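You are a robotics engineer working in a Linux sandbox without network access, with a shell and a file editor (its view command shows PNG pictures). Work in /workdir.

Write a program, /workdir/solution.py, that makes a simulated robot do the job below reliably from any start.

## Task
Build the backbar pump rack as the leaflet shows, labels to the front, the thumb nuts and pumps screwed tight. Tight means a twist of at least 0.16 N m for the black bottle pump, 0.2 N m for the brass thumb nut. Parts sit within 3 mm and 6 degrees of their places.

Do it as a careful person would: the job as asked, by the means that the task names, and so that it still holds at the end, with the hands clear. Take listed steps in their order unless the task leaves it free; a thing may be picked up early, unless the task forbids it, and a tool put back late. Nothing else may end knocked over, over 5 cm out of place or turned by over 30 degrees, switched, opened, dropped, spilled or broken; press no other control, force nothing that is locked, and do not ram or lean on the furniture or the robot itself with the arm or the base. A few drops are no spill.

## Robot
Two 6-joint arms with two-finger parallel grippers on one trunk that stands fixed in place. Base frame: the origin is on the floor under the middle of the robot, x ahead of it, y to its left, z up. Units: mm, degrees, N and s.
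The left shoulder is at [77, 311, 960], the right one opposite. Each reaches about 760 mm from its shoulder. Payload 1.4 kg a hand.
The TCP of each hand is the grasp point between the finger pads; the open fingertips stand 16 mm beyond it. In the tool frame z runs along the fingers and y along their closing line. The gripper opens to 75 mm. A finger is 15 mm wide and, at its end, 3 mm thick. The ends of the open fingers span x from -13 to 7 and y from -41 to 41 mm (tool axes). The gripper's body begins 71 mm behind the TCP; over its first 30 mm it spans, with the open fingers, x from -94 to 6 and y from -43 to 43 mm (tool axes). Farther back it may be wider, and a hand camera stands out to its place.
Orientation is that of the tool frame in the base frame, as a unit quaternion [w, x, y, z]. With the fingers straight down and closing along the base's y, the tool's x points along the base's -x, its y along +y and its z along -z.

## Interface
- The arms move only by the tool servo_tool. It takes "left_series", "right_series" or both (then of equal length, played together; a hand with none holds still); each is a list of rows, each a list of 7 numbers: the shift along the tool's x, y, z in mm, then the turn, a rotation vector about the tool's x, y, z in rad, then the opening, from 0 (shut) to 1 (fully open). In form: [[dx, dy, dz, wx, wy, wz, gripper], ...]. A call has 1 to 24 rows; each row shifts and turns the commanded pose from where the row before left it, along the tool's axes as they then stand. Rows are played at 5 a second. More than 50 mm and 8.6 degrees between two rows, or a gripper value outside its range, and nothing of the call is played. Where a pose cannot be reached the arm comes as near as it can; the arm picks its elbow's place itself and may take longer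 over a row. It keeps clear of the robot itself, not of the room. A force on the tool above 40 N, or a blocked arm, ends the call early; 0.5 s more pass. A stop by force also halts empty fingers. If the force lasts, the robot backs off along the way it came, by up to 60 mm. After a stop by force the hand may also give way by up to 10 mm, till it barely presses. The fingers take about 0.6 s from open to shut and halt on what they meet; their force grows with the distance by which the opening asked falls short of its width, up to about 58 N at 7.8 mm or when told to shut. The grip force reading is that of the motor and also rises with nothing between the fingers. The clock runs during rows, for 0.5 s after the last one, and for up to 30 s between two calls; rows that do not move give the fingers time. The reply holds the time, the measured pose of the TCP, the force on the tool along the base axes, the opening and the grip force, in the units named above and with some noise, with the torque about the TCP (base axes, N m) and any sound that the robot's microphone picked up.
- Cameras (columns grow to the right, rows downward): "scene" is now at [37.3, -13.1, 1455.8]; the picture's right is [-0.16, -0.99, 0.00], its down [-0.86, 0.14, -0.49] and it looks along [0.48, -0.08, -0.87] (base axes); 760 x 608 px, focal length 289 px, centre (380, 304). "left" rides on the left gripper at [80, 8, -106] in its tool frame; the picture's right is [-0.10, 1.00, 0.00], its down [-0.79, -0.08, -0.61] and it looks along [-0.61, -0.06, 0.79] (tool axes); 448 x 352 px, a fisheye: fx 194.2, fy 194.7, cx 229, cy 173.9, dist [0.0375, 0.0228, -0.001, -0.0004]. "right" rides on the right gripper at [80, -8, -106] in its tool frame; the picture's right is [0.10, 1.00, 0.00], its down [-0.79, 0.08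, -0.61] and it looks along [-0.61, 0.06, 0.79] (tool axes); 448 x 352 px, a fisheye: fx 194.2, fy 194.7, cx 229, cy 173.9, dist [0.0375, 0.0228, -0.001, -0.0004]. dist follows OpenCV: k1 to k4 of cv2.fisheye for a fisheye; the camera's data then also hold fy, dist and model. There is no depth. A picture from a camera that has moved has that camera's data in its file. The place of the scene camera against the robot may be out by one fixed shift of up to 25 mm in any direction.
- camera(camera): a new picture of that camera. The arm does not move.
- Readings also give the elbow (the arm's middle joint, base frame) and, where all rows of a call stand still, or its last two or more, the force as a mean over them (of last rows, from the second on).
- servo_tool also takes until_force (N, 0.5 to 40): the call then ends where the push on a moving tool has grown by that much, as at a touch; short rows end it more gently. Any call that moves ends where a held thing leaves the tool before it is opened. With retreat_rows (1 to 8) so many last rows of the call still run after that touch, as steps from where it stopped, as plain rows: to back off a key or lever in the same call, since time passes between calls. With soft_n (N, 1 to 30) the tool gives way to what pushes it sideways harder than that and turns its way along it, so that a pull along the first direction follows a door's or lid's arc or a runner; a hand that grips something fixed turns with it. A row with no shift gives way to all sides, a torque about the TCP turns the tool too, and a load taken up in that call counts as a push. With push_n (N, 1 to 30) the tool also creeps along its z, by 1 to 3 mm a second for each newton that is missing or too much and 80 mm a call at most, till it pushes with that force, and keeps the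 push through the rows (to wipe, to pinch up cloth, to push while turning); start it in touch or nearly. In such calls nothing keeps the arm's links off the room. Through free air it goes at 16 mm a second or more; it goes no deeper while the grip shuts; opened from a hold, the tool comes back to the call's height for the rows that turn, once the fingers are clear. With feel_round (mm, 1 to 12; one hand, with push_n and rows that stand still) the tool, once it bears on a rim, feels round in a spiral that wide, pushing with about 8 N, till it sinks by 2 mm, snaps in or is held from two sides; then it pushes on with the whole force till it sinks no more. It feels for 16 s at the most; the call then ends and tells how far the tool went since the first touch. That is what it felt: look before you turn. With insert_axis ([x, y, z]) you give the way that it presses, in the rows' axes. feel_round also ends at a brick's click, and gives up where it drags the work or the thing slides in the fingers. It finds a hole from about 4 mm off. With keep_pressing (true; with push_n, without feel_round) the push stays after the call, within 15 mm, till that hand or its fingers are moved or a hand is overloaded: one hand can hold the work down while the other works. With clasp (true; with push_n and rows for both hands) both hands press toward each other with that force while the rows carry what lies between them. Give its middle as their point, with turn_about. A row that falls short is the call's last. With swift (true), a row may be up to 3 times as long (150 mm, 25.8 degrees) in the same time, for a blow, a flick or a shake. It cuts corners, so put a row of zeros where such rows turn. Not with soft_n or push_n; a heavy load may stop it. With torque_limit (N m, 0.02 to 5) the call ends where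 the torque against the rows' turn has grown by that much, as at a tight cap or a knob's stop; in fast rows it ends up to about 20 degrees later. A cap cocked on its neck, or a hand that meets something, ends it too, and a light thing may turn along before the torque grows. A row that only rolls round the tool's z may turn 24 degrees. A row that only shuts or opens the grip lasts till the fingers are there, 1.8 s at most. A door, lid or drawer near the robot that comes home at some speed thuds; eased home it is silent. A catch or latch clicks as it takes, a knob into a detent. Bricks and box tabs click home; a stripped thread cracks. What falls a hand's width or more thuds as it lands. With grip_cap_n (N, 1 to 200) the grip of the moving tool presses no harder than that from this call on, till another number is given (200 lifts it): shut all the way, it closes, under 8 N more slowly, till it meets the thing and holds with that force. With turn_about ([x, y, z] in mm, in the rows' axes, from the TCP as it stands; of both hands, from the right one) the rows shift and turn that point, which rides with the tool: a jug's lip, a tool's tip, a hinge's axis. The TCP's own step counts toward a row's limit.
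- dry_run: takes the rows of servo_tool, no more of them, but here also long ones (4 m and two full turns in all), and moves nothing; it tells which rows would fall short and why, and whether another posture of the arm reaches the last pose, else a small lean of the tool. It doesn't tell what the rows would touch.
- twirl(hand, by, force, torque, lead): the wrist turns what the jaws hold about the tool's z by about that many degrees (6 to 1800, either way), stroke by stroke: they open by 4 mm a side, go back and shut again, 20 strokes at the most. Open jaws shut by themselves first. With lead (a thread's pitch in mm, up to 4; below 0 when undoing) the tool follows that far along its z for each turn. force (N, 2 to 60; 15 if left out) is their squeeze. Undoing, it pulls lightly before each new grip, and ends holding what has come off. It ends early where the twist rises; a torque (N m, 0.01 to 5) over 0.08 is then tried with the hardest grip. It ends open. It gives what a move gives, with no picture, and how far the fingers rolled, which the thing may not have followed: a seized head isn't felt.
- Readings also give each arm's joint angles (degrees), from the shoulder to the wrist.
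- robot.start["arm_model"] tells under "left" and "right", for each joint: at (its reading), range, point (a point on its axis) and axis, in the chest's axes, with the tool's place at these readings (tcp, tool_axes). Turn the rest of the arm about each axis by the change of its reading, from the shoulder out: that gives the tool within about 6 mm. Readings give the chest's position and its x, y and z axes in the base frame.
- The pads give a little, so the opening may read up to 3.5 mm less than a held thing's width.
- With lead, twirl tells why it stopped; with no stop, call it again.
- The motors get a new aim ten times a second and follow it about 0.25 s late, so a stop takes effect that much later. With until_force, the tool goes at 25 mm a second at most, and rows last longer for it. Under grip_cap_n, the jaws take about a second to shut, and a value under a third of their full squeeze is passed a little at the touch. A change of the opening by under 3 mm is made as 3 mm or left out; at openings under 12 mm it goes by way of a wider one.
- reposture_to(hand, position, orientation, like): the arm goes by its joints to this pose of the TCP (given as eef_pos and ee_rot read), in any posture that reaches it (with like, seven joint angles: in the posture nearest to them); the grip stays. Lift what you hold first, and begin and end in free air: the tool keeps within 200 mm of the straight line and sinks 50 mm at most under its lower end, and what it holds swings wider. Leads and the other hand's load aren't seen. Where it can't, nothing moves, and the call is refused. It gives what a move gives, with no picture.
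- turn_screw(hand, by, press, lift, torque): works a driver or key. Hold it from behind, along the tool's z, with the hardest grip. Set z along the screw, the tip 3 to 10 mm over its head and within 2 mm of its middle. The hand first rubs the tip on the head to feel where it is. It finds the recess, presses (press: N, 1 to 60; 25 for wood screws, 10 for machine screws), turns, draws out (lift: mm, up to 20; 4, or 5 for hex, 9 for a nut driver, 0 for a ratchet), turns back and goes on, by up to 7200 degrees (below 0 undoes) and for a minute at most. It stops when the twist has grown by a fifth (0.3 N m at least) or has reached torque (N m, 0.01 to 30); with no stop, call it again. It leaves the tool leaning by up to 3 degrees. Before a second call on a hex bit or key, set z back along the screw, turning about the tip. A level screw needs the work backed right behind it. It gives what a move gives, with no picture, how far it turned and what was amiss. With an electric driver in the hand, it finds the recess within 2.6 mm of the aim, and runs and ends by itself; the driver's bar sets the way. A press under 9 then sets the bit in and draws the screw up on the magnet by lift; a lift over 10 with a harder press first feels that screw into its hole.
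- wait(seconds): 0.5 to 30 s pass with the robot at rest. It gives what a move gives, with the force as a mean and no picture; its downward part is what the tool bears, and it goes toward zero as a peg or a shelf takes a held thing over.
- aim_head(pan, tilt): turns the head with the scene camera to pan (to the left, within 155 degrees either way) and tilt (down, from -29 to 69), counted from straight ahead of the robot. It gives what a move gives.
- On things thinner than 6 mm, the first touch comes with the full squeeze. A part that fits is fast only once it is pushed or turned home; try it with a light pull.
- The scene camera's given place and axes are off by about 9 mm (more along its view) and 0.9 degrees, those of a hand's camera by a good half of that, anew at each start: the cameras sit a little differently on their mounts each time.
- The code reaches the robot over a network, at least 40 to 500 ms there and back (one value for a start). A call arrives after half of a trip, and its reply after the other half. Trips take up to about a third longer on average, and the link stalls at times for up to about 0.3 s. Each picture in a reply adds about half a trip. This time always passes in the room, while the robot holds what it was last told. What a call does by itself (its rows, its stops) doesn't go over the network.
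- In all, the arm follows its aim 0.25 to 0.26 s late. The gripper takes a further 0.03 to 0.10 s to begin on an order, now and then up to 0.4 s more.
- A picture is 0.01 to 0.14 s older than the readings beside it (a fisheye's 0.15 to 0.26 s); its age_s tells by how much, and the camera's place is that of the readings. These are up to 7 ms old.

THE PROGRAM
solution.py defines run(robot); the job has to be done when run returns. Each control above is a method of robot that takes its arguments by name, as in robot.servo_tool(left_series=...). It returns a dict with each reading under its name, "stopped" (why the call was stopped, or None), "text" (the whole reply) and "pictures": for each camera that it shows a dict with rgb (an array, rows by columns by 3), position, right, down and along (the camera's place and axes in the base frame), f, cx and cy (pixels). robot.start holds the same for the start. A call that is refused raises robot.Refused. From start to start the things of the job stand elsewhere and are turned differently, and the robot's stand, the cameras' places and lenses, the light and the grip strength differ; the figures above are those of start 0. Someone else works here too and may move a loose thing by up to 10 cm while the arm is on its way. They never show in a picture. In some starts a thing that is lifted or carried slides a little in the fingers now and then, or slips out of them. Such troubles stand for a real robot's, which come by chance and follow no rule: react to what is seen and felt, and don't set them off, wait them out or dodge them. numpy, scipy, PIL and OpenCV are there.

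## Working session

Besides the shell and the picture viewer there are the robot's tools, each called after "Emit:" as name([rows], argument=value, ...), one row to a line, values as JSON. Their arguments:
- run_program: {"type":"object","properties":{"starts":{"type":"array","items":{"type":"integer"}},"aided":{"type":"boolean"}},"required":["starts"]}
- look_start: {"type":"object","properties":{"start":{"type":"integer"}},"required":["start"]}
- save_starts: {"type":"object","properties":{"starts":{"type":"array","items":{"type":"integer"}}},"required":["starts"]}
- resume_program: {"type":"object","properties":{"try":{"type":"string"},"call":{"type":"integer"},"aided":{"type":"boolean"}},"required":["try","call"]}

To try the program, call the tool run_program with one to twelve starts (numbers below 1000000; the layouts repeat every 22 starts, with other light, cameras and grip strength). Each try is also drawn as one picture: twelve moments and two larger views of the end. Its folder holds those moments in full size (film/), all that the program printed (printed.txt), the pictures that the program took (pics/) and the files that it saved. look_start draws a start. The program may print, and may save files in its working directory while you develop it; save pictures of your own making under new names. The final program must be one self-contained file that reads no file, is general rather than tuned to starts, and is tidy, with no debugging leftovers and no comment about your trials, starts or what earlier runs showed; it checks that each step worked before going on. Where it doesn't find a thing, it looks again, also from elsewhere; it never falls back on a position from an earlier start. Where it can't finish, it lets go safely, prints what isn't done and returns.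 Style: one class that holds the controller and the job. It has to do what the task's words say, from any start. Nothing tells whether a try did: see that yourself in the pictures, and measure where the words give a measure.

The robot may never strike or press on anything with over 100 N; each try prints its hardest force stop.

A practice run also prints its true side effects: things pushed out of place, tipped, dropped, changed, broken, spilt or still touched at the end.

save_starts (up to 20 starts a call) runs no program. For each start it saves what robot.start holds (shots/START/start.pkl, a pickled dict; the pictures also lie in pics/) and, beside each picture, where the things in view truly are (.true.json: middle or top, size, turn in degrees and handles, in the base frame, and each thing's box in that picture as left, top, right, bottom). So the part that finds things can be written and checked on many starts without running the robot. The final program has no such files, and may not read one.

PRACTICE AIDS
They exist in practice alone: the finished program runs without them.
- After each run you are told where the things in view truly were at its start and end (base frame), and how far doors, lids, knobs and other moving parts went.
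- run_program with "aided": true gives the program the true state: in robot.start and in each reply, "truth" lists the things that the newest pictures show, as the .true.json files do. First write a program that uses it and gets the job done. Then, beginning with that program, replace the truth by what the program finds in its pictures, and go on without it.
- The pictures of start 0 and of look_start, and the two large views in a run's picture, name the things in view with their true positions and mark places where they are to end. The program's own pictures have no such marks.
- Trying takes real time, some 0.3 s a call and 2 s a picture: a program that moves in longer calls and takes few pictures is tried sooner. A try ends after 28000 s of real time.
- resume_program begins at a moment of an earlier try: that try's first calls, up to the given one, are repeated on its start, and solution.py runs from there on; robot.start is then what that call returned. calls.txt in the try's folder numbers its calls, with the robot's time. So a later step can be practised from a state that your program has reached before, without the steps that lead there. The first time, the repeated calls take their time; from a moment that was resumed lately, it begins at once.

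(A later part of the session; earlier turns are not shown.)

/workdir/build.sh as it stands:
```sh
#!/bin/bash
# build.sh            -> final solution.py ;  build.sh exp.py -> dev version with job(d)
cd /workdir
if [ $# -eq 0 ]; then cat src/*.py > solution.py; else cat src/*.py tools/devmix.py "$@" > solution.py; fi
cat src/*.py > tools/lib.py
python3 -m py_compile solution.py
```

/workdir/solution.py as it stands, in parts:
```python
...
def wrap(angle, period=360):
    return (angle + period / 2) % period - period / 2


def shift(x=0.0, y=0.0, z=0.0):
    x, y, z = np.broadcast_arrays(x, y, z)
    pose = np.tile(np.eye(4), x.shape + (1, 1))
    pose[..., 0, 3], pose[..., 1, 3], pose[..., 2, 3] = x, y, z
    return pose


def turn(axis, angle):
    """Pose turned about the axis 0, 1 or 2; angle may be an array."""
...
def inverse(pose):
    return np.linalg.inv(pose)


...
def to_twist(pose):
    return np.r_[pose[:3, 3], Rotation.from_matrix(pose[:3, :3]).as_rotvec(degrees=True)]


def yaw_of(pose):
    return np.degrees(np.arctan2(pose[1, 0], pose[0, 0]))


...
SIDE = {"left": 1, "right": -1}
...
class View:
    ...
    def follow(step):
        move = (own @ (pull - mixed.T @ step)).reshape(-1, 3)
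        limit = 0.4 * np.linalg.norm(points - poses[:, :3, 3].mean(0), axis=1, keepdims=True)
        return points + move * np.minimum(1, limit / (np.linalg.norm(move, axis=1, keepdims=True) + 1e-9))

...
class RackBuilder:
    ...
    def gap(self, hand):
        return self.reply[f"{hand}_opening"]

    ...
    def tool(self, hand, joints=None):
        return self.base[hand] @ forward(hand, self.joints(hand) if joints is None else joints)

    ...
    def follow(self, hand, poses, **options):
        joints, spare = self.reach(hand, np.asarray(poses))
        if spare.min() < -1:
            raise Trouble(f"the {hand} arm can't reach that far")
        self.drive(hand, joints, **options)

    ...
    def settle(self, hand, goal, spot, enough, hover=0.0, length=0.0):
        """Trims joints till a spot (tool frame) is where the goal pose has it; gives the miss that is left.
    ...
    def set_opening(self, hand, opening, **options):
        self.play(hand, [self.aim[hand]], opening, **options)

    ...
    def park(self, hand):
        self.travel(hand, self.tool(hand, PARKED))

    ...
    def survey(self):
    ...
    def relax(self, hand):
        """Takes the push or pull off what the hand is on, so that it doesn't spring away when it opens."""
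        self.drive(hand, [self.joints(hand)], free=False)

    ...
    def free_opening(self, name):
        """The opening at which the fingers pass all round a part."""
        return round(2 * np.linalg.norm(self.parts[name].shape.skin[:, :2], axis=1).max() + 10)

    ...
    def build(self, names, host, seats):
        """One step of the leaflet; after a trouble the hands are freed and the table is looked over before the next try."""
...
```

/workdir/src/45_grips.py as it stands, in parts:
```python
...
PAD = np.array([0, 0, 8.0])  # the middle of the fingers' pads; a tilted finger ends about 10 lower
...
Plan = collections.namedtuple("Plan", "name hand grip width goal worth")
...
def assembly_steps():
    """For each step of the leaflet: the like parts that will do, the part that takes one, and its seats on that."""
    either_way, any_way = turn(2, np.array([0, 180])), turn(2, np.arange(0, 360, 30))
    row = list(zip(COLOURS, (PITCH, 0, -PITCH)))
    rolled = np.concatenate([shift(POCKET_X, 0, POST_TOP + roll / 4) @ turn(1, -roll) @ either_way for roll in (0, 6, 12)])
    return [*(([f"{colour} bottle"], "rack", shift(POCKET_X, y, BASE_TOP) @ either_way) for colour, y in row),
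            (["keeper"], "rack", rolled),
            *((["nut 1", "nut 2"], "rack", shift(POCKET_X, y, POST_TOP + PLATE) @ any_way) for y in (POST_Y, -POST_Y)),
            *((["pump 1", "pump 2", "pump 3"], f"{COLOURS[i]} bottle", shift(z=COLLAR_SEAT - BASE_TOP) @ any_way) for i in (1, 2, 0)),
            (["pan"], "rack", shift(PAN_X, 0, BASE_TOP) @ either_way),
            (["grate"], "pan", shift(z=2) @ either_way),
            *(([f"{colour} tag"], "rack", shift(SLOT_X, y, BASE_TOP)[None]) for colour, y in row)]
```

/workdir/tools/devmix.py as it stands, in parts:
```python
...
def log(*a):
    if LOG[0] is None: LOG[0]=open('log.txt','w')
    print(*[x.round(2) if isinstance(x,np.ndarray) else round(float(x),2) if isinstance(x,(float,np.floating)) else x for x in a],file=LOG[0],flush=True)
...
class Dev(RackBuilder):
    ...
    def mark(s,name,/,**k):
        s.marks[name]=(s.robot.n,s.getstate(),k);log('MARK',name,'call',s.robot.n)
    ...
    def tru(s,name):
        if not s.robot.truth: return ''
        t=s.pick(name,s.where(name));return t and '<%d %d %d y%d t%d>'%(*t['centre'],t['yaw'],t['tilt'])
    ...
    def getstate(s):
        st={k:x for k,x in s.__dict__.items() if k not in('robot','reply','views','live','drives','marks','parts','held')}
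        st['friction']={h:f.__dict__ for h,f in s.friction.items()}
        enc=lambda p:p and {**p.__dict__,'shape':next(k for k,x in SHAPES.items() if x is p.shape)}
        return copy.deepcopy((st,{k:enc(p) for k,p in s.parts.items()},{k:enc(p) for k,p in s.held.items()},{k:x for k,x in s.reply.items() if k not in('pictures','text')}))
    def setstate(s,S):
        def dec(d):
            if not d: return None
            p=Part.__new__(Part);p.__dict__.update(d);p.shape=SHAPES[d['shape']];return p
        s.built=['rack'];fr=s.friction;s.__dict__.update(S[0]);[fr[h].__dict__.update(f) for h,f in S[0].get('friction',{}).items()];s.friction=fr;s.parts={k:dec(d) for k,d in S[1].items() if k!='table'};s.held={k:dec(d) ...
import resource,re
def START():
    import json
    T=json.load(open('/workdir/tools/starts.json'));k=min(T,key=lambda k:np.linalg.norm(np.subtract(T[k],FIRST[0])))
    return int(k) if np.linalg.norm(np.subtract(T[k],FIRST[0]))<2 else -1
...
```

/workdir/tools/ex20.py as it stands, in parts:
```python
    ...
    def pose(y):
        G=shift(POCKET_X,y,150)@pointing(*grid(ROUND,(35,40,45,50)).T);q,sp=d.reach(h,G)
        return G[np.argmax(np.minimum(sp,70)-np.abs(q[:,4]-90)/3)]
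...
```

```bash
cd /workdir && sed -i 's/for i in (1, 2, 0)),/for i in (2, 1, 0)),/' src/45_grips.py && cat > tools/full1.py <<'E'
SUB={0:range(4),5:(3,4),1:(2,3,5,6),2:(0,1,2,3),7:range(9,14),3:(0,3,4,8)}
REVERSE=(5,1,3)
def after_tight(d,hand,name,poses):
    if START() not in REVERSE: return
    d.follow(hand,poses[:7]);d.settle(hand,poses[6],PAD,1.5);d.set_opening(hand,0,grip_cap_n=58);part=d.parts[name]
    C=shift(*part.pose[:3,3]);T=inverse(C)@d.tool(hand)
    for a in [*range(0,43,3),*range(39,-1,-3)]:
        d.follow(hand,[C@turn(2,a)@T],free=False);log('REV',a,round(wrap(yaw_of(d.tool(hand))-yaw_of(T))),d.reply[f'{hand}_wrist_torque'][2],d.gap(hand),d.tru(name))
    d.relax(hand);d.set_opening(hand,d.free_opening(name))
Dev.after_tight=after_tight
def job(d):
    d.survey();d.mark('surveyed')
    for k,(names,host,seats) in enumerate(assembly_steps()):
        if k not in SUB.get(START(),range(99)): continue
        if host not in d.built: continue
        log('=== STEP',k,names);d.mark(f'step {k}')
        try:
            name=d.build(names,host,seats)
            log('DONE',name,to_twist(inverse(d.parts[host].pose@seats[0])@d.parts[name].pose),d.tru(name),d.tru(host))
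        except Trouble as t:
            log('FAILED',t);return
        except Exception:
            log(traceback.format_exc());raise
    for h in SIDE: d.park(h)
E
python3 - <<'E'
p='/workdir/tools/devmix.py';s=open(p).read()
s=s.replace("if k not in('robot','reply','views','live','drives','marks','parts','held')}","if k not in('robot','reply','views','live','drives','marks','parts','held')}\n        st['tried']=[tuple(p) for p in s.tried]")
s=s.replace("s.friction=fr;","s.friction=fr;s.tried=[Plan(*p) for p in S[0].get('tried',[])];")
open(p,'w').write(s)
E
./build.sh tools/full1.py && python3 -m pyflakes solution.py 2>/dev/null | head
```

```text
(no output)
```

Emit:
run_program(starts=[0,1,2,3,5,7], aided=true)

```text
start 0: the program crashed; ended at 1430 s after 832 calls; force stops 0; side effects: rinse flask is still touched; rack keeper is still touched; picture: runs/032_start0/film.png
truly, at the start (base frame, mm): purple backbar bottle middle [518.0, 163.0, 801.0], turned 148.0 degrees; purple name tag middle [405.0, 32.0, 763.0], turned -95.0 degrees; orange backbar bottle middle [572.0, 326.0, 801.0], turned -89.0 degrees; orange name tag middle [399.0, -40.0, 763.0], turned -95.0 degrees; green backbar bottle middle [749.0, 290.0, 801.0], turned 25.0 degrees; green name tag middle [411.0, 104.0, 763.0], turned -95.0 degrees; white keeper plate middle [549.0, -238.0, 756.0], turned -1.0 degrees; black drip pan middle [632.0, -324.0, 748.0], turned 3.0 degrees; steel drip grate middle [608.0, -409.0, 752.0], turned -10.0 degrees; black bottle pump middle [479.0, 248.0, 816.0], turned -90.0 degrees; black bottle pump middle [554.0, 248.0, 816.0], turned -90.0 degrees; black bottle pump middle [629.0, 248.0, 816.0], turned -90.0 degrees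; brass thumb nut middle [400.0, -163.0, 746.0], turned -78.0 degrees; brass thumb nut middle [444.0, -368.0, 746.0], turned -118.0 degrees; wooden tag holder middle [405.0, 32.0, 748.0], turned -95.0 degrees; small yellow t-shirt middle [538.0, 558.0, 770.0], its own corners (two of the hem, then the upper outer ends) [[522.0, 593.0, 748.0], [520.0, 566.0, 741.0], [452.0, 501.0, 741.0], [638.0, 587.0, 741.0]], the middle of its top edge [563.0, 516.0, 741.0], 21% lying open
truly, at the end (base frame, mm): purple backbar bottle middle [617.0, 37.0, 809.0], turned 90.0 degrees; purple name tag middle [405.0, 32.0, 763.0], turned -95.0 degrees; orange backbar bottle middle [617.0, -35.0, 809.0], turned -90.0 degrees; orange name tag middle [399.0, -40.0, 763.0], turned -95.0 degrees; green backbar bottle middle [628.0, -101.0, 815.0], turned -89.0 degrees; green name tag middle [411.0, 104.0, 763.0], turned -95.0 degrees; white keeper plate middle [642.0, -29.0, 907.0], turned 84.0 degrees; black drip pan middle [632.0, -324.0, 748.0], turned 3.0 degrees; steel drip grate middle [608.0, -409.0, 752.0], turned -10.0 degrees; black bottle pump middle [479.0, 248.0, 816.0], turned -90.0 degrees; black bottle pump middle [554.0, 248.0, 816.0], turned -90.0 degrees; black bottle pump middle [629.0, 248.0, 816.0], turned -90.0 degrees; brass thumb nut middle [400.0, -163.0, 746.0], turned -78.0 degrees; brass thumb nut middle [444.0, -368.0, 746.0], turned -118.0 degrees; steel pump rack middle [574.0, -35.0, 801.0], turned -90.0 degrees; wooden plate rest middle [549.0, -238.0, 747.0], turned -91.0 degrees
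Traceback (most recent call last):
  File "solution.py", line 1867, in run
    try: job(d)
         ~~~^^^
  File "solution.py", line 1886, in job
    name=d.build(names,host,seats)
  File "solution.py", line 1733, in build
    self.put(plan.hand, host, seats[plan.goal])
    ~~~~~~~~^^^^^^^^^^^^^^^^^^^^^^^^^^^^^^^^^^^
  File "solution.py", line 1563, in put
    self.enter(hand, host, seat)
    ~~~~~~~~~~^^^^^^^^^^^^^^^^^^
  File "solution.py", line 1494, in enter
    self.hover(hand, offset @ self.parts[host].pose @ seat, 1.5 * how.slack)
    ~~~~~~~~~~^^^^^^^^^^^^^^^^^^^^^^^^^^^^^^^^^^^^^^^^^^^^^^^^^^^^^^^^^^^^^^
  File "solution.py", line 1486, in hover
    return self.settle(hand, pose @ inverse(held.pose), held.pose[:3, 3], enough, 9, length * (length > 40))
           ~~~~~~~~~~~^^^^^^^^^^^^^^^^^^^^^^^^^^^^^^^^^^^^^^^^^^^^^^^^^^^^^^^^^^^^^^^^^^^^^^^^^^^^^^^^^^^^^^
  File "solution.py", line 1074, in settle
    self.nudge(hand, steps)
    ~~~~~~~~~~^^^^^^^^^^^^^
  File "solution.py", line 1052, in nudge
    self.drive(hand, self.joints(hand) + start + np.outer([0, 0, 0.4, 0.7, 0.88, 1], steps - start))
    ~~~~~~~~~~^^^^^^^^^^^^^^^^^^^^^^^^^^^^^^^^^^^^^^^^^^^^^^^^^^^^^^^^^^^^^^^^^^^^^^^^^^^^^^^^^^^^^^
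  File "solution.py", line 1014, in drive
    self.resync(hand)
    ~~~~~~~~~~~^^^^^^
  File "solution.py", line 1031, in resync
    self.reply = self.robot.reposture_to(hand=hand, position=pose[:3, 3].tolist(), orientation=quaternion.tolist())
                 ~~~~~~~~~~~~~~~~~~~~~~~^^^^^^^^^^^^^^^^^^^^^^^^^^^^^^^^^^^^^^^^^^^^^^^^^^^^^^^^^^^^^^^^^^^^^^^^^^^
  File "solution.py", line 1786, in f
    r=getattr(s.r,name)(**kw); s.n+=1
Refused: it found no way there; nothing moved

start 1: the program ran to its end; ended at 971 s after 493 calls; force stops 0; side effects: none; picture: runs/032_start1/film.png
truly, at the start (base frame, mm): purple backbar bottle middle [544.0, 145.0, 801.0], turned -5.0 degrees; purple name tag middle [352.0, 23.0, 763.0], turned -97.0 degrees; orange backbar bottle middle [641.0, 284.0, 801.0], turned -100.0 degrees; orange name tag middle [343.0, -48.0, 763.0], turned -97.0 degrees; green backbar bottle middle [446.0, 326.0, 801.0], turned -152.0 degrees; green name tag middle [360.0, 95.0, 763.0], turned -97.0 degrees; white keeper plate middle [421.0, -215.0, 756.0], turned -2.0 degrees; black drip pan middle [566.0, -313.0, 748.0], turned 2.0 degrees; steel drip grate middle [507.0, -420.0, 752.0], turned -7.0 degrees; black bottle pump middle [379.0, 248.0, 816.0], turned -90.0 degrees; black bottle pump middle [454.0, 248.0, 816.0], turned -90.0 degrees; black bottle pump middle [529.0, 248.0, 816.0], turned -90.0 degrees; brass thumb nut middle [301.0, -325.0, 746.0], turned -99.0 degrees; brass thumb nut middle [356.0, -314.0, 746.0], turned -72.0 degrees; wooden plate rest middle [421.0, -215.0, 747.0], turned -92.0 degrees; small yellow t-shirt middle [438.0, 558.0, 770.0], its own corners (two of the hem, then the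 upper outer ends) [[422.0, 593.0, 748.0], [420.0, 566.0, 741.0], [352.0, 501.0, 741.0], [538.0, 587.0, 741.0]], the middle of its top edge [463.0, 516.0, 741.0], 21% lying open
truly, at the end (base frame, mm): purple backbar bottle middle [544.0, 145.0, 801.0], turned -5.0 degrees; purple name tag middle [352.0, 23.0, 763.0], turned -97.0 degrees; orange backbar bottle middle [641.0, 284.0, 801.0], turned -100.0 degrees; orange name tag middle [343.0, -48.0, 763.0], turned -97.0 degrees; green backbar bottle middle [514.0, -109.0, 809.0], turned 88.0 degrees; green name tag middle [360.0, 95.0, 763.0], turned -97.0 degrees; white keeper plate middle [514.0, -36.0, 850.0], turned 89.0 degrees; black drip pan middle [566.0, -313.0, 748.0], turned 2.0 degrees; steel drip grate middle [507.0, -420.0, 752.0], turned -7.0 degrees; black bottle pump middle [509.0, -106.0, 831.0], turned -112.0 degrees; black bottle pump middle [454.0, 248.0, 816.0], turned -90.0 degrees; black bottle pump middle [529.0, 248.0, 816.0], turned -90.0 degrees; brass thumb nut middle [301.0, -325.0, 746.0], turned -99.0 degrees; brass thumb nut middle [514.0, -160.0, 859.0], turned -101.0 degrees; small yellow t-shirt middle [438.0, 558.0, 770.0], its own corners (two of the hem, then the upper outer ends) [[422.0, 593.0, 748.0], [420.0, 566.0, 741.0], [352.0, 501.0, 741.0], [538.0, 587.0, 741.0]], the middle of its top edge [463.0, 516.0, 741.0], 21% lying open; folded yellow t-shirt middle [405.0, 820.0, 771.0], turned -179.0 degrees

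start 2: the program ran to its end; ended at 862 s after 473 calls; force stops 0; side effects: none; picture: runs/032_start2/film.png
truly, at the start (base frame, mm): purple backbar bottle middle [727.0, 324.0, 801.0], turned -167.0 degrees; purple name tag middle [386.0, 82.0, 763.0], turned -85.0 degrees; orange backbar bottle middle [469.0, 212.0, 801.0], turned 139.0 degrees; orange name tag middle [393.0, 10.0, 763.0], turned -85.0 degrees; green backbar bottle middle [586.0, 205.0, 801.0], turned 84.0 degrees; green name tag middle [380.0, 154.0, 763.0], turned -85.0 degrees; white keeper plate middle [503.0, -169.0, 756.0], turned -1.0 degrees; black drip pan middle [533.0, -271.0, 748.0], turned -165.0 degrees; steel drip grate middle [554.0, -381.0, 752.0], turned 171.0 degrees; black bottle pump middle [429.0, 298.0, 816.0], turned -90.0 degrees; black bottle pump middle [504.0, 298.0, 816.0], turned -90.0 degrees; black bottle pump middle [579.0, 298.0, 816.0], turned -90.0 degrees; brass thumb nut middle [341.0, -253.0, 746.0], turned -73.0 degrees; brass thumb nut middle [356.0, -375.0, 746.0], turned -72.0 degrees; wooden tag holder middle [386.0, 82.0, 748.0], turned -85.0 degrees; wooden plate rest middle [503.0, -169.0, 747.0], turned -91.0 degrees
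truly, at the end (base frame, mm): purple backbar bottle middle [567.0, 87.0, 809.0], turned -89.0 degrees; purple name tag middle [386.0, 82.0, 763.0], turned -85.0 degrees; orange backbar bottle middle [566.0, 15.0, 809.0], turned 90.0 degrees; orange name tag middle [393.0, 10.0, 763.0], turned -85.0 degrees; green backbar bottle middle [568.0, -57.0, 809.0], turned 90.0 degrees; green name tag middle [380.0, 154.0, 763.0], turned -85.0 degrees; white keeper plate middle [566.0, 16.0, 850.0], turned 90.0 degrees; black drip pan middle [533.0, -271.0, 748.0], turned -165.0 degrees; steel drip grate middle [554.0, -381.0, 752.0], turned 171.0 degrees; black bottle pump middle [429.0, 298.0, 816.0], turned -90.0 degrees; black bottle pump middle [504.0, 298.0, 816.0], turned -90.0 degrees; black bottle pump middle [579.0, 298.0, 816.0], turned -90.0 degrees; brass thumb nut middle [341.0, -253.0, 746.0], turned -73.0 degrees; brass thumb nut middle [356.0, -375.0, 746.0], turned -72.0 degrees; small yellow t-shirt middle [488.0, 608.0, 770.0], its own corners (two of the hem, then the upper outer ends) [[472.0, 643.0, 748.0], [470.0, 616.0, 741.0], [402.0, 551.0, 741.0], [588.0, 637.0, 741.0]], the middle of its top edge [513.0, 566.0, 741.0], 21% lying open

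start 3: the program ran to its end; ended at 1012 s after 458 calls; force stops 0; side effects: none; picture: runs/032_start3/film.png
truly, at the start (base frame, mm): purple backbar bottle middle [731.0, 281.0, 801.0], turned -17.0 degrees; purple name tag middle [378.0, 24.0, 763.0], turned -71.0 degrees; orange backbar bottle middle [348.0, 343.0, 801.0], turned -158.0 degrees; orange name tag middle [401.0, -44.0, 763.0], turned -71.0 degrees; green backbar bottle middle [653.0, 270.0, 801.0], turned -155.0 degrees; green name tag middle [355.0, 92.0, 763.0], turned -71.0 degrees; white keeper plate middle [502.0, -180.0, 756.0], turned -5.0 degrees; black drip pan middle [515.0, -383.0, 748.0], turned 177.0 degrees; steel drip grate middle [550.0, -306.0, 752.0], turned -2.0 degrees; black bottle pump middle [429.0, 298.0, 816.0], turned -90.0 degrees; black bottle pump middle [504.0, 298.0, 816.0], turned -90.0 degrees; black bottle pump middle [579.0, 298.0, 816.0], turned -90.0 degrees; brass thumb nut middle [349.0, -248.0, 746.0], turned 33.0 degrees; brass thumb nut middle [377.0, -360.0, 746.0], turned -100.0 degrees; wooden tag holder middle [378.0, 24.0, 748.0], turned -71.0 degrees; wooden plate rest middle [502.0, -180.0, 747.0], turned -95.0 degrees
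truly, at the end (base frame, mm): purple backbar bottle middle [567.0, 87.0, 809.0], turned -90.0 degrees; purple name tag middle [378.0, 24.0, 763.0], turned -71.0 degrees; orange backbar bottle middle [348.0, 343.0, 801.0], turned -158.0 degrees; orange name tag middle [401.0, -44.0, 763.0], turned -71.0 degrees; green backbar bottle middle [653.0, 270.0, 801.0], turned -155.0 degrees; green name tag middle [355.0, 92.0, 763.0], turned -71.0 degrees; white keeper plate middle [568.0, 14.0, 850.0], turned 90.0 degrees; black drip pan middle [515.0, -383.0, 748.0], turned 177.0 degrees; steel drip grate middle [550.0, -306.0, 752.0], turned -2.0 degrees; black bottle pump middle [429.0, 298.0, 816.0], turned -90.0 degrees; black bottle pump middle [504.0, 298.0, 816.0], turned -90.0 degrees; black bottle pump middle [579.0, 298.0, 816.0], turned -90.0 degrees; brass thumb nut middle [505.0, 19.0, 754.0], turned 33.0 degrees; brass thumb nut middle [377.0, -360.0, 746.0], turned -100.0 degrees; small yellow t-shirt middle [488.0, 608.0, 770.0], its own corners (two of the hem, then the upper outer ends) [[472.0, 643.0, 748.0], [470.0, 616.0, 741.0], [402.0, 551.0, 741.0], [588.0, 637.0, 741.0]], the middle of its top edge [513.0, 566.0, 741.0], 21% lying open; wooden tag holder middle [378.0, 24.0, 748.0], turned -71.0 degrees

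start 5: the program ran to its end; ended at 550 s after 261 calls; force stops 0; side effects: none; picture: runs/032_start5/film.png
truly, at the start (base frame, mm): purple backbar bottle middle [591.0, 315.0, 801.0], turned 39.0 degrees; purple name tag middle [425.0, -14.0, 763.0], turned -108.0 degrees; orange backbar bottle middle [755.0, 265.0, 801.0], turned 76.0 degrees; orange name tag middle [403.0, -83.0, 763.0], turned -108.0 degrees; green backbar bottle middle [507.0, 165.0, 801.0], turned -54.0 degrees; green name tag middle [447.0, 54.0, 763.0], turned -108.0 degrees; white keeper plate middle [550.0, -222.0, 756.0], turned -3.0 degrees; black drip pan middle [598.0, -299.0, 748.0], turned -1.0 degrees; steel drip grate middle [571.0, -411.0, 752.0], turned -29.0 degrees; black bottle pump middle [479.0, 248.0, 816.0], turned -90.0 degrees; black bottle pump middle [554.0, 248.0, 816.0], turned -90.0 degrees; black bottle pump middle [629.0, 248.0, 816.0], turned -90.0 degrees; brass thumb nut middle [455.0, -287.0, 746.0], turned -85.0 degrees; brass thumb nut middle [439.0, -372.0, 746.0], turned -103.0 degrees; wooden tag holder middle [425.0, -14.0, 748.0], turned -108.0 degrees; small yellow t-shirt middle [538.0, 558.0, 770.0], its own corners (two of the hem, then the upper outer ends) [[522.0, 593.0, 748.0], [520.0, 566.0, 741.0], [452.0, 501.0, 741.0], [638.0, 587.0, 741.0]], the middle of its top edge [563.0, 516.0, 741.0], 21% lying open
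truly, at the end (base frame, mm): purple backbar bottle middle [591.0, 315.0, 801.0], turned 39.0 degrees; purple name tag middle [425.0, -14.0, 763.0], turned -108.0 degrees; orange backbar bottle middle [755.0, 265.0, 801.0], turned 76.0 degrees; orange name tag middle [403.0, -83.0, 763.0], turned -108.0 degrees; green backbar bottle middle [507.0, 165.0, 801.0], turned -54.0 degrees; green name tag middle [447.0, 54.0, 763.0], turned -108.0 degrees; white keeper plate middle [618.0, -35.0, 850.0], turned 90.0 degrees; black drip pan middle [598.0, -299.0, 748.0], turned -1.0 degrees; steel drip grate middle [571.0, -411.0, 752.0], turned -29.0 degrees; black bottle pump middle [479.0, 248.0, 816.0], turned -90.0 degrees; black bottle pump middle [554.0, 248.0, 816.0], turned -90.0 degrees; black bottle pump middle [629.0, 248.0, 816.0], turned -90.0 degrees; brass thumb nut middle [616.0, 89.0, 859.0], turned -41.0 degrees; brass thumb nut middle [439.0, -372.0, 746.0], turned -103.0 degrees; small yellow t-shirt middle [538.0, 558.0, 770.0], its own corners (two of the hem, then the upper outer ends) [[522.0, 593.0, 748.0], [520.0, 566.0, 741.0], [452.0, 501.0, 741.0], [638.0, 587.0, 741.0]], the middle of its top edge [563.0, 516.0, 741.0], 21% lying open

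start 7: the program ran to its end; ended at 388 s after 223 calls; force stops 0; side effects: none; picture: runs/032_start7/film.png
truly, at the start (base frame, mm): purple backbar bottle middle [512.0, 245.0, 801.0], turned -6.0 degrees; purple name tag middle [433.0, 49.0, 763.0], turned -103.0 degrees; orange backbar bottle middle [740.0, 381.0, 801.0], turned -129.0 degrees; orange name tag middle [417.0, -21.0, 763.0], turned -103.0 degrees; green backbar bottle middle [411.0, 222.0, 801.0], turned -129.0 degrees; green name tag middle [449.0, 119.0, 763.0], turned -103.0 degrees; white keeper plate middle [531.0, -126.0, 756.0], turned -5.0 degrees; black drip pan middle [575.0, -200.0, 748.0], turned 2.0 degrees; steel drip grate middle [591.0, -307.0, 752.0], turned 20.0 degrees; black bottle pump middle [479.0, 348.0, 816.0], turned -90.0 degrees; black bottle pump middle [554.0, 348.0, 816.0], turned -90.0 degrees; black bottle pump middle [629.0, 348.0, 816.0], turned -90.0 degrees; brass thumb nut middle [436.0, -187.0, 746.0], turned -97.0 degrees; brass thumb nut middle [429.0, -301.0, 746.0], turned -80.0 degrees; small yellow t-shirt middle [538.0, 658.0, 770.0], its own corners (two of the hem, then the upper outer ends) [[522.0, 693.0, 748.0], [520.0, 666.0, 741.0], [452.0, 601.0, 741.0], [638.0, 687.0, 741.0]], the middle of its top edge [563.0, 616.0, 741.0], 21% lying open
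truly, at the end (base frame, mm): purple backbar bottle middle [512.0, 245.0, 801.0], turned -6.0 degrees; purple name tag middle [509.0, 136.0, 766.0], turned -90.0 degrees; orange backbar bottle middle [740.0, 381.0, 801.0], turned -129.0 degrees; orange name tag middle [509.0, 65.0, 766.0], turned -90.0 degrees; green backbar bottle middle [411.0, 222.0, 801.0], turned -129.0 degrees; green name tag middle [508.0, -8.0, 766.0], turned -90.0 degrees; white keeper plate middle [531.0, -126.0, 756.0], turned -5.0 degrees; black drip pan middle [552.0, 66.0, 756.0], turned 90.0 degrees; steel drip grate middle [554.0, 66.0, 764.0], turned 90.0 degrees; black bottle pump middle [479.0, 348.0, 816.0], turned -90.0 degrees; black bottle pump middle [554.0, 348.0, 816.0], turned -90.0 degrees; black bottle pump middle [629.0, 348.0, 816.0], turned -90.0 degrees; brass thumb nut middle [436.0, -187.0, 746.0], turned -97.0 degrees; brass thumb nut middle [429.0, -301.0, 746.0], turned -80.0 degrees
```

```bash
cd /workdir; for s in 0 1 2 3 5 7; do echo == $s; grep -E "DONE|TROUBLE|FAILED|plan |sweep" runs/032_start$s/log.txt | sed -E 's/DONE ([a-z 0-9]+) \[.*\] </DONE \1 </; s/  +/ /g' | cut -c1-100; grep -c touched runs/032_start$s/log.txt; done
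```

```text
== 0
43 71 plan purple bottle left [ 8.25 10. 65.21 73.63] 13.15 55.0 23.0
DONE purple bottle <617 37 809 y90 t0> <574 -35 801 y-90 t0>
74 141 plan orange bottle left [ 7.5 10. 61.6 65.98] -20.21 60.0 23.0
264 438 TROUBLE the orange bottle doesn't go in
321 536 TROUBLE the orange tag is not in sight
361 604 plan orange bottle left [ 4.49 10. 37.28 45.15] -44.03 55.0 23.0
DONE orange bottle <617 -35 809 y-90 t0> <574 -35 801 y-90 t0>
448 746 plan green bottle left [ 2.76 10. 35.18 40.16] -12.27 65.0 23.0
479 802 plan green bottle right [ 8.28 10. 64.03 74.15] 76.38 50.0 23.0
DONE green bottle <617 -107 809 y-90 t0> <574 -35 801 y-90 t0>
510 855 plan keeper right [-6.72 5.73 17.94 28.73] -1.12 45.0 40.0
54
== 1
43 77 plan green bottle left [ 7.32 10. 44.51 51.28] 65.91 45.0 23.0
DONE green bottle <517 -107 809 y90 t0> <474 -35 801 y-90 t0>
73 146 plan keeper right [ 3.2 6. 33.27 45.73] -2.31 40.0 40.0
DONE keeper <518 -35 850 y90 t0> <474 -35 801 y-90 t0>
172 317 plan nut 2 right [ 6.6 8.1 77.81 77.81] 60.03 30.0 25.5
263 472 sweep right 19 82.5 25.0
DONE nut 2 <514 -160 859 y-102 t0> <472 -36 801 y-91 t0>
364 715 plan pump 3 left [ 5.55 9.04 23.79 39.1 ] 7.66 50.0 32.0
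400 787 sweep right 19 90.0 45.0
DONE pump 3 <509 -106 831 y-112 t0> <514 -109 809 y88 t0>
19
== 2
43 78 plan purple bottle left [ 2.12 10. 25.39 33.71] -32.25 65.0 23.0
DONE purple bottle <567 87 809 y-89 t0> <524 15 801 y-90 t0>
84 165 plan orange bottle left [ 9.05 10. 65.21 75.3 ] 11.39 45.0 23.0
DONE orange bottle <567 15 809 y89 t0> <524 15 801 y-90 t0>
111 215 plan green bottle left [ 7.3 10. 35.93 45.58] -14.63 50.0 23.0
DONE green bottle <567 -57 809 y89 t0> <524 15 801 y-90 t0>
143 270 plan keeper right [-0.27 8.84 29.38 39.64] -0.78 50.0 40.0
370 662 TROUBLE the keeper doesn't go in
422 763 plan keeper right [-6.43 5.13 31.37 41.52] -2.34 55.0 40.0
DONE keeper <566 16 850 y90 t0> <524 15 801 y-90 t0>
33
== 3
43 90 plan purple bottle left [ 3.79 10. 19.95 24.57] 29.34 60.0 23.0
DONE purple bottle <567 87 809 y-91 t0> <524 15 801 y-90 t0>
74 169 plan keeper right [-0.5 6. 30.22 39.93] -5.06 55.0 40.0
152 331 TROUBLE the keeper doesn't sit in its place
193 420 plan keeper right [-1.53 10. 29.43 38.38] 87.74 60.0 40.0
DONE keeper <566 16 850 y90 t0> <524 15 801 y-90 t0>
221 473 plan nut 1 right [ 7.7 8.89 71.89 71.89] 0.0 25.0 25.5
244 537 plan nut 1 left [ 8.83 10. 72.72 72.72] -46.02 45.0 25.5
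248 549 TROUBLE the nut 1 is not where it was
288 636 plan nut 1 left [ 9.23 10. 80.42 84.62] -7.45 40.0 25.5
290 642 TROUBLE the nut 1 is not where it was
330 727 plan nut 1 left [ 9.2 10. 88.52 88.99] -14.76 40.0 25.5
332 734 TROUBLE the nut 1 is not where it was
372 820 plan nut 1 left [ 9.25 10. 80.42 86.34] -7.8 40.0 25.5
374 827 TROUBLE the nut 1 is not where it was
414 912 plan nut 1 left [ 9.19 10. 89.03 89.04] -14.99 40.0 25.5
416 920 TROUBLE the nut 1 is not where it was
456 1005 plan nut 1 left [ 9.17 10. 89.04 89.04] -14.98 40.0 25.5
458 1012 TROUBLE the nut 1 is not where it was
FAILED the nut 1 is not where it was
8
== 5
43 78 plan keeper right [-9.12 6. 5.35 14.68] -2.78 55.0 40.0
DONE keeper <617 -34 850 y90 t0> <574 -35 801 y-90 t0>
81 172 plan nut 1 right [ 7.22 8.8 62.53 67.5 ] 0.03 45.0 25.5
104 225 plan nut 1 left [ 8.26 9.66 71.64 76.62] -45.67 50.0 25.5
149 307 sweep left 12 30.0 50.0
DONE nut 1 <616 89 859 y-41 t0> <574 -34 801 y-90 t0>
4
== 7
43 69 plan pan right [-0.95 2.75 49.41 50.97] 1.72 50.0 2.5
DONE pan <552 65 756 y90 t0> <574 65 801 y-90 t0>
70 137 plan grate right [ 7.73 10. 48.31 51.48] -39.92 40.0 12.4
DONE grate <554 66 764 y90 t0> <552 66 756 y90 t0>
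102 191 plan purple tag left [ 7.73 9.9 54.01 55.37] -13.01 30.0 50.0
DONE purple tag <509 136 766 y-90 t0> <574 65 801 y-90 t0>
134 244 plan orange tag right [ 6.68 10. 33.93 37.8 ] -13.01 40.0 50.0
DONE orange tag <509 65 766 y-90 t0> <574 65 801 y-90 t0>
167 298 plan green tag right [ 7.18 10. 44.15 44.15] 76.99 35.0 5.0
DONE green tag <508 -8 766 y-90 t6> None
7
```

```bash
cd /workdir && sed -n '/=== STEP 1/,/TROUBLE/p' runs/032_start0/log.txt | grep -vE "match orange|settle" | sed -E 's/  +/ /g' | cut -c1-150 | head -34; sed -n '/=== STEP 1/,/TROUBLE/p' runs/032_start0/log.txt | grep touched | sed -E 's/  +/ /g' | cut -c1-100 | sed -n '5,14p'
```

```text
=== STEP 1 ['orange bottle']
MARK step 1 call 74
74 141 plan orange bottle left [ 7.5 10. 61.6 65.98] -20.21 60.0 23.0
85 164 neared 0.69
86 166 closed 22.7 40.5
88 167 in hand orange bottle 0.51 52.29 [-0.19 -0.33 2.74 -0.16 1.49 -0.37] [0.36 0.26 0.21 0.24 0.34 0.34] 22.7
91 174 in hand orange bottle 0.46 46.38 [-0.23 -0.4 2.36 -0.32 0.52 -0.15] [0.35 0.28 0.18 0.28 0.39 0.41] 22.7
91 174 match rack 1 [0.8 0.67] 193.82 [ 0. 1.41 -0.26 0.12 0.05 0.4 ] [0.24 0.23 0.14]
 ERR orange bottle [ 0.8 -1. -0.4] tilt 2 1.0 az -23 rack [574.0, -35.0, 801.0] -90.0
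95 179 in hand orange bottle 0.45 45.62 [-0.24 -0.42 2.31 -0.25 0.42 -0.15] [0.35 0.28 0.17 0.29 0.42 0.41] 22.7
95 179 match rack 1 [0.75 0.55] 184.17 [-0.34 0.32 -0.13 0.08 0.03 -0.01] [0.24 0.23 0.12]
 ERR orange bottle [ 0.7 -0.5 -0.3] tilt 1 0.2 az -23 rack [574.0, -35.0, 801.0] -90.0
MARK orange bottle hovers call 99
100 189 touched 0 [-0.4 0. ] 0.77 [-0.84 -0.08 -0.65] [ 0.01 1.23 -0.23 -0.62 -0.19 0.12] 
104 194 in hand orange bottle 0.47 47.11 [-0.23 -0.39 2.34 -0.18 0.46 -0.22] [0.35 0.28 0.17 0.29 0.39 0.42] 22.7
104 194 match rack 1 [0.79 0.6 ] 191.16 [-0.7 -0.45 -1.42 0.07 0.06 -0.08] [0.23 0.23 0.13]
 ERR orange bottle [ 0.4 -0.9 -0.8] tilt 1 0.3 az -24 rack [574.0, -35.0, 801.0] -90.0
105 196 touched 1 [-0.4 0. ] 0.52 [0.28 0.21 1.48] [ 0.12 1.17 -0.36 -0.36 -0.11 0.04] 
108 199 in hand orange bottle 0.47 47.56 [-0.23 -0.42 2.3 -0.16 0.31 -0.17] [0.35 0.28 0.17 0.3 0.45 0.42] 22.7
108 199 match rack 1 [0.73 0.53] 188.3 [ 0.42 -0.14 1.3 0.01 -0.01 -0.02] [0.23 0.23 0.13]
 ERR orange bottle [ 0.8 -1.1 -0.2] tilt 2 1.4 az -24 rack [574.0, -35.0, 801.0] -90.0
110 203 touched 2 [-2.35 0. ] 0.39 [-2.33 -0.4 -0.02] [ 0.05 0.78 -0.04 -0.49 -0.15 0.04] 
113 206 in hand orange bottle 0.46 46.51 [-0.21 -0.36 2.36 -0.17 0.45 -0.22] [0.35 0.28 0.17 0.29 0.4 0.42] 22.7
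113 206 match rack 1 [0.79 0.6 ] 189.96 [-0.41 -0.89 0.07 -0.03 0.03 0.01] [0.23 0.23 0.12]
 ERR orange bottle [ 0.7 -0.1 -0.3] tilt 1 0.4 az -24 rack [574.0, -35.0, 801.0] -90.0
114 208 touched 3 [1.55 0. ] 0.51 [ 2.37 -0.53 3.59] [ 0.06 0.97 -0.21 -0.38 0.05 0.12] 
117 211 in hand orange bottle 0.45 45.74 [-0.19 -0.41 2.28 -0.15 0.17 -0.17] [0.35 0.28 0.17 0.31 0.46 0.43] 22.7
117 211 match rack 1 [0.78 0.55] 192.26 [ 0.25 0.52 -0.01 0.05 0.02 -0.01] [0.23 0.22 0.12]
 ERR orange bottle [ 1.3 -0.4 -0.1] tilt 2 1.4 az -25 rack [574.0, -35.0, 801.0] -90.0
118 213 touched 4 [-0.4 1.5] 0.58 [-1.26 0.96 0.88] [ 0.02 0.76 -0.52 -0.17 0.17 -0.01] 
122 218 in hand orange bottle 0.44 44.25 [-0.23 -0.39 2.35 -0.03 0.47 -0.28] [0.35 0.29 0.18 0.29 0.42 0.42] 22.7
122 218 match rack 1 [0.77 0.58] 184.36 [-0.35 0.21 0.09 0.03 0.02 0.01] [0.23 0.23 0.13]
 ERR orange bottle [ 0.7 -0.9 -0.1] tilt 2 0.7 az -23 rack [574.0, -35.0, 801.0] -90.0
124 222 touched 5 [-0.4 -1.5] 0.47 [ 0.34 -1.84 1.06] [ 0.1 1.06 -0.09 -0.47 -0.02 0.2 ] 
118 213 touched 4 [-0.4 1.5] 0.58 [-1.26 0.96 0.88] [ 0.02 0.76 -0.52 -0.17 0.17 -0.01] 
124 222 touched 5 [-0.4 -1.5] 0.47 [ 0.34 -1.84 1.06] [ 0.1 1.06 -0.09 -0.47 -0.02 0.2 ] 
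135 240 touched 6 [-0.4 0. ] 1.01 [-0.92 0.16 0.05] [ 0.07 1.27 -0.32 -0.51 -0. 0.02] 
142 251 touched 7 [-2.35 0. ] 0.46 [-1.71 -0.32 0.12] [ 0.07 1.12 -0.36 -0.22 0.18 0.07] 
147 258 touched 8 [1.55 0. ] 0.39 [2.29 0.18 0.14] [ 0.09 1.04 -0.15 -0.51 -0.03 -0.04] 
153 268 touched 9 [-0.4 1.5] 0.55 [1.65 1.55 1.21] [ 0.04 1.23 -0.51 -0.2 0.12 -0. ] 
157 272 touched 10 [-0.4 -1.5] 0.38 [ 3.41 -1.96 1.6 ] [ 0.03 0.74 0.3 -0.41 0.11 0.2 ] 
169 292 touched 11 [-2.35 -1.5 ] 0.69 [ 0.86 -2.14 3.43] [ 0.02 0.98 0.15 -0.49 0.03 0.18] 
180 310 touched 12 [-2.35 1.5 ] 1.05 [-1.92 2.35 -1.52] [ 0.21 0.57 0.1 -0.78 -0.05 0.15] 
187 322 touched 13 [1.55 1.5 ] 0.4 [1.85 1.57 0.5 ] [ 0.02 0.99 -0.44 -0.29 0.08 0.17] 
```

```bash
cd /workdir/tools && cat > fr11.py <<'E'
import pickle,glob,sys
from lib import *
np.set_printoptions(precision=2,suppress=True,linewidth=200,floatmode='fixed',sign=' ')
for r in sorted(glob.glob('/workdir/runs/%s*'%sys.argv[1])):
    L=pickle.load(open(r+'/log.pkl','rb'));D=L['drives']
    for h in SIDE:
        for load in ('none','bottle','keeper'):
            X_=[d for d in D if d[1]==h and d[6] and (load in (d[10] or 'none')) and d[0]>42]
            if len(X_)<12: continue
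            s=''
            for j in range(6):
                for sg in (1,-1):
                    t=[d[3][j] for d in X_ if sg*d[4][j]>.9 and sg*d[5][j]>.8]
                    s+=('%5.2f/%.2f '%(np.median(t),1.48*np.median(np.abs(t-np.median(t)))) if len(t)>2 else ' '*11)
                s+='|'
            print(r[-2:],h[0],load[0],s)
E
python3 fr11.py 032
```

```text
t0 l n  0.00/0.25 -0.29/0.15 | 0.76/0.61 -0.60/0.43 | 0.27/0.28 -0.65/0.79 | 0.62/0.57 -0.54/0.36 | 0.32/0.21 -0.85/0.25 | 0.32/0.30 -0.59/0.35 |
t0 l b  0.06/0.06            | 0.73/0.22 -1.74/0.42 |-0.02/0.49 -0.83/0.28 |-0.06/0.36 -0.64/0.54 | 0.24/0.19 -0.61/0.21 | 0.57/0.12 -0.36/0.22 |
t0 r n  0.33/0.14 -0.34/0.25 | 0.66/0.29 -0.72/0.18 | 0.38/0.30 -0.96/0.52 | 0.69/0.25 -0.42/0.25 | 0.55/0.12 -0.49/0.22 | 0.35/0.11 -0.41/0.16 |
t0 r k  0.75/0.16            | 2.76/0.71 -1.45/0.32 | 1.16/1.60            | 1.68/1.70            | 0.22/0.13  0.78/2.26 | 0.04/0.58 -0.80/0.34 |
t1 l n  0.21/0.15 -0.32/0.27 | 0.68/0.19 -1.26/0.36 | 0.49/0.44 -0.61/0.09 | 0.67/0.52 -0.49/0.13 | 0.50/0.06 -0.28/0.27 | 0.31/0.07 -0.14/0.36 |
t1 r n  0.30/0.08 -0.24/0.07 | 0.85/0.21 -0.72/0.29 | 0.22/0.40 -0.75/0.36 | 0.60/0.35 -0.45/0.36 | 0.58/0.15 -0.40/0.15 | 0.36/0.23 -0.32/0.19 |
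t1 r k                       | 0.66/0.05 -1.57/0.46 |                      | 0.37/0.34            |           -0.85/0.13 | 0.28/0.11 -0.40/0.16 |
t2 l n  0.27/0.14 -0.20/0.13 | 0.84/0.33 -0.98/0.17 | 0.41/0.35 -0.66/0.30 | 0.70/0.15 -0.59/0.27 | 0.64/0.13 -0.37/0.20 | 0.59/0.15 -0.29/0.20 |
t2 l b                       | 0.88/0.19 -1.24/0.10 | 0.38/0.20 -0.85/0.05 | 0.48/0.18 -0.99/0.32 | 0.89/0.20            | 0.39/0.07 -0.39/0.26 |
t2 r n  0.11/0.16 -0.23/0.07 | 0.64/0.31 -0.57/0.63 | 0.28/0.12 -0.64/0.42 | 0.53/0.32 -0.40/0.43 | 0.29/0.24 -0.70/0.30 | 0.53/0.32 -0.29/0.31 |
t2 r k  0.26/0.04            | 0.75/0.42 -1.68/0.40 | 0.15/0.12 -1.24/0.39 | 0.42/0.39 -0.56/0.06 |-0.31/0.13 -1.43/0.17 | 0.33/0.19 -0.31/0.31 |
t3 l n  0.27/0.19 -0.24/0.18 | 0.63/0.33 -0.69/0.22 | 0.36/0.44 -0.65/0.38 | 0.55/0.21 -0.46/0.27 | 0.50/0.15 -0.52/0.22 | 0.53/0.30 -0.41/0.23 |
t3 r n  0.39/0.17 -0.17/0.23 | 0.67/0.27 -0.68/0.33 | 0.24/0.38 -0.95/0.41 | 0.85/0.29 -0.27/0.42 | 0.63/0.12 -0.23/0.20 | 0.53/0.18 -0.44/0.23 |
t3 r k  0.41/0.12            | 0.64/0.26 -1.58/0.64 |           -0.46/0.15 | 0.26/0.44 -1.57/0.29 | 0.35/0.15 -0.78/0.18 | 0.39/0.21 -0.55/0.15 |
t5 l n  0.29/0.07 -0.22/0.03 | 1.07/0.26 -1.07/0.18 | 0.28/0.21 -1.04/0.44 | 0.87/0.34 -0.45/0.09 | 0.65/0.11 -0.48/0.07 | 0.51/0.15 -0.43/0.22 |
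t5 r n  0.36/0.20 -0.14/0.10 | 0.63/0.13 -0.81/0.18 | 0.15/0.21 -0.38/0.40 | 0.57/0.38 -0.52/0.31 | 0.46/0.15 -0.38/0.35 | 0.50/0.27 -0.37/0.17 |
t5 r k                       | 0.15/0.54            |                      |-0.09/0.52            | 0.23/0.22            | 0.28/0.11            |
t7 l n  0.27/0.06 -0.35/0.07 | 0.88/0.25 -0.94/0.04 | 0.39/0.26 -0.72/0.40 | 0.74/0.18 -0.52/0.59 | 0.59/0.12 -0.55/0.01 | 0.44/0.22 -0.36/0.10 |
t7 r n  0.27/0.12 -0.32/0.12 | 0.87/0.19 -1.00/0.30 | 0.18/0.33 -0.60/0.23 | 0.69/0.25 -0.51/0.20 | 0.56/0.16 -0.58/0.17 | 0.38/0.19 -0.30/0.11 |
```

```bash
cd /workdir && sed -n '/=== STEP 3/,/TROUBLE/p' runs/032_start2/log.txt | grep -E "touched|lowered|ERR" | sed -E 's/  +/ /g; s/ rack .*//' | cut -c1-120 | head -16; echo; sed -n '/=== STEP 3/,/TROUBLE/p' runs/032_start3/log.txt | grep -vE "settle" | sed -E 's/  +/ /g; s/ rack \[.*//' | cut -c1-130 | tail -11; echo; sed -n '/=== STEP 3/,$p' runs/032_start0/log.txt | grep -E "touched|lowered|ERR" | sed -E 's/  +/ /g; s/ rack .*//' | cut -c1-120 | head -14; grep -h REV runs/032_start[15]/log.txt | sed -E 's/REV //; s/<[-0-9]+ [-0-9]+ [0-9]+ //; s/ t[0-9]>//' | awk '{printf "%s:%s,%s ",$2,$3,$5; if(NR%29==0)print ""}'
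```

```text
 ERR keeper [-0.3 3.4 -2.3] tilt 3 4.3 az 88
 ERR keeper [-0.8 4.4 2.8] tilt 1 4.8 az 89
174 338 touched 0 [-0.4 0. ] 0.66 [-0.22 -0.28 -1.81] [ 0.15 1.1 -0.57 0.23 -0.62 -0.06] 
175 341 lowered 10.59 [-2. -3.61 27.13 -1.91 1.12 0.36] [-0.06 -0.2 0.55 -0.43 0.7 -0.36]
 ERR keeper [-0. 2.3 3.6] tilt 4 1.0 az 91
184 355 touched 1 [-0.4 0. ] 0.42 [ 0.45 -0.84 3.4 ] [ 0.08 1.31 -0.59 0.41 -0.4 0.02] 
 ERR keeper [-0.2 2.5 3.7] tilt 3 1.1 az 90
194 372 touched 2 [-1.83 0. ] 0.82 [-2.44 -0.87 1.33] [ 0.06 0.58 -0.09 -0.44 -0.83 0.05] 
 ERR keeper [-0.2 2.1 3.7] tilt 4 0.8 az 88
205 391 touched 3 [1.03 0. ] 0.68 [ 1.98 -1.88 3.84] [ 0.07 1.48 -0.63 0.3 -0.61 0.1 ] 
 ERR keeper [0.3 1.9 3.6] tilt 3 1.2 az 88
214 406 touched 4 [-0.4 1.1] 0.43 [0.32 0.23 2.34] [ 0.04 1.44 -0.78 0.72 -0.42 -0.01] 
 ERR keeper [-0.1 2.3 3.5] tilt 3 1.5 az 91
221 417 touched 5 [-0.4 -1.1] 0.68 [ 0.1 -1.82 1.33] [ 0.09 1.21 -0.26 -0.05 -0.65 -0.1 ] 
 ERR keeper [-0. 2.7 3.7] tilt 3 1.0 az 89
225 423 touched 6 [-0.4 0. ] 0.47 [ 0.11 -0.71 2.27] [ 0.02 0.89 -0.22 0.11 -0.63 0.01] 

135 301 lowered 1.54 [-0.9 -0.99 10.32 -0.29 0.07 0.07] [ 0.26 0.88 1.31 -2.27 0.56 -0.42]
138 305 in hand keeper 0.56 33.19 [ 0.01 0.02 -5.89 -0.19 -3.01 -0.09] [0.15 0.37 0.19 0.22 0.09 0.2 ] 38.9
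138 305 match rack 1 [0.79 0.12] 190.52 [-0.55 -0.07 -0.19 0.04 -0.04 0.07] [0.16 0.33 0.21]
 ERR keeper [0. 0.2 7.2] tilt 9 9.0 az 100
145 321 touched 5 [-0.4 -1.1] 0.62 [-0.69 -0.13 -5.37] [ 0.08 0.69 -0.04 -0.49 -0.25 -0.06] 
146 323 lowered 7.03 [-2.1 -0.49 7.24 -0.14 0.48 0.02] [-0.21 0.72 -0.79 -0.56 -0.71 0.5 ]
147 325 lowered -1.57 [-2.75 -0.95 2.19 -0.72 0.5 -0.01] [-0.03 0.94 0.46 -0.46 -0.15 0.29]
148 326 lowered -3 [-2.42 -1.28 2.32 -0.71 0.27 0.05] [ 0.28 1.04 -0.51 0.44 0.73 -0.67]
152 331 match rack 1 [0.58 0.67] 88.37 [ 0.19 1.13 -0.92 0.01 0.07 0.12] [0.26 0.45 0.2 ]
152 331 match keeper 1 [0.39] 56.35 [-0.07 -0.21 4.63 0.24 -0.08 -0.03] [0.38 0.44 0.19]
152 331 TROUBLE the keeper doesn't sit in its place

 ERR keeper [ 1. -0.5 -0.1] tilt 13 13.0 az 102
 ERR keeper [ 0.4 0.2 -1.3] tilt 13 13.1 az 102
533 900 touched 0 [-0.4 0. ] 0.31 [-0.58 1.87 -5.32] [ 0.04 0.88 -0.69 0.16 -0.21 0.1 ] 
534 901 lowered 7.08 [-0.87 0.41 5.82 -0.02 0.31 -0.15] [-0.13 -0.81 -0.12 0.06 -0.84 0.26]
535 903 lowered -3 [-1.59 -0.6 5.87 -0.42 0.59 -0.07] [-0.11 1.25 -0.25 -1.19 -0.47 -0.39]
 ERR keeper [1. 1.1 0.9] tilt 15 14.7 az 104
546 921 touched 1 [-0.4 0. ] 2.5 [-0.52 4.58 -3.38] [-0.02 0.86 -0.46 -0.22 -0.33 0.32] 
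547 922 lowered 9.02 [-1.05 1.71 10.89 -0.05 0.62 -0.12] [ 0.31 0.91 -1.32 0.93 0.11 0.2 ]
548 924 lowered 1.87 [-0.73 1.68 5.58 -0.01 0.55 -0.12] [ 0.28 1.14 -1.31 0.69 -0.21 -0.01]
549 926 lowered -3 [-1.11 0.88 4.02 -0.05 0.66 -0.12] [ 0.2 1.29 -0.85 -0.06 -0.6 -0.33]
 ERR keeper [ 0.3 0.6 -1.2] tilt 15 14.7 az 104
561 946 touched 2 [-1.83 0. ] 0.65 [-1.39 3.41 -5.98] [-0.06 0.87 -0.62 0.09 -0.45 0.05] 
562 948 lowered 6.42 [-1.15 1.12 7.67 -0.11 0.49 -0.2 ] [-0.05 0.91 -1.18 1.26 -0.79 0.22]
563 949 lowered -1.26 [-1.03 0.92 4.92 -0.11 0.26 -0.18] [ 0.06 1.06 -0.3 -0.2 -0.68 -0.47]
0:0.01,y-112 1:-0.47,y-112 3:-0.47,y-110 6:-0.51,y-107 10:-0.4,y-104 12:-0.45,y-101 16:-0.32,y-98 19:-0.25,y-94 22:-0.18,y-91 25:-0.22,y-88 29:-0.19,y-85 32:-0.09,y-81 35:-0.1,y-78 38:-0.07,y-75 41:-0.11,y-72 39:0.09,y-74 36:0.02,y-75 33:0.07,y-76 30:0.17,y-77 27:0.07,y-80 25:0.13,y-82 22:0.13,y-85 19:0.21,y-87 16:0.16,y-90 13:0.29,y-92 11:0.27,y-94 8:0.32,y-97 5:0.41,y-99 2:0.53,y-101 
0:0.07,y-113 3:-0.11,y-110 5:-0.3,y-108 8:-0.24,y-105 11:-0.18,y-102 15:-0.16,y-99 18:-0.15,y-96 21:-0.05,y-93 24:-0.09,y-89 27:-0.06,y-87 30:-0.11,y-84 33:-0.08,y-81 36:-0.08,y-77 39:-0.16,y-75 42:0.0,y-71 39:0.06,y-74 36:0.1,y-77 33:0.11,y-80 30:0.09,y-83 27:0.09,y-86 24:0.1,y-89 22:0.11,y-92 18:0.14,y-95 15:0.15,y-98 13:0.17,y-101 10:0.18,y-104 7:0.23,y-106 4:0.27,y-109 1:0.3,y-112 
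0:0.01,y-41 2:-0.16,y-38 5:-0.23,y-36 8:-0.16,y-36 11:-0.09,y-36 14:-0.23,y-35 16:-0.36,y-35 18:-0.34,y-33 22:-0.47,y-30 25:-0.27,y-27 28:-0.43,y-24 31:-0.2,y-21 35:-0.36,y-18 37:-0.14,y-15 41:-0.24,y-11 39:0.21,y-13 37:0.2,y-15 34:0.19,y-18 31:0.23,y-21 29:0.46,y-23 26:0.29,y-25 23:0.33,y-28 20:0.39,y-31 18:0.46,y-33 15:0.38,y-35 12:0.58,y-38 9:0.56,y-39 6:0.64,y-40 3:0.54,y-41 
```

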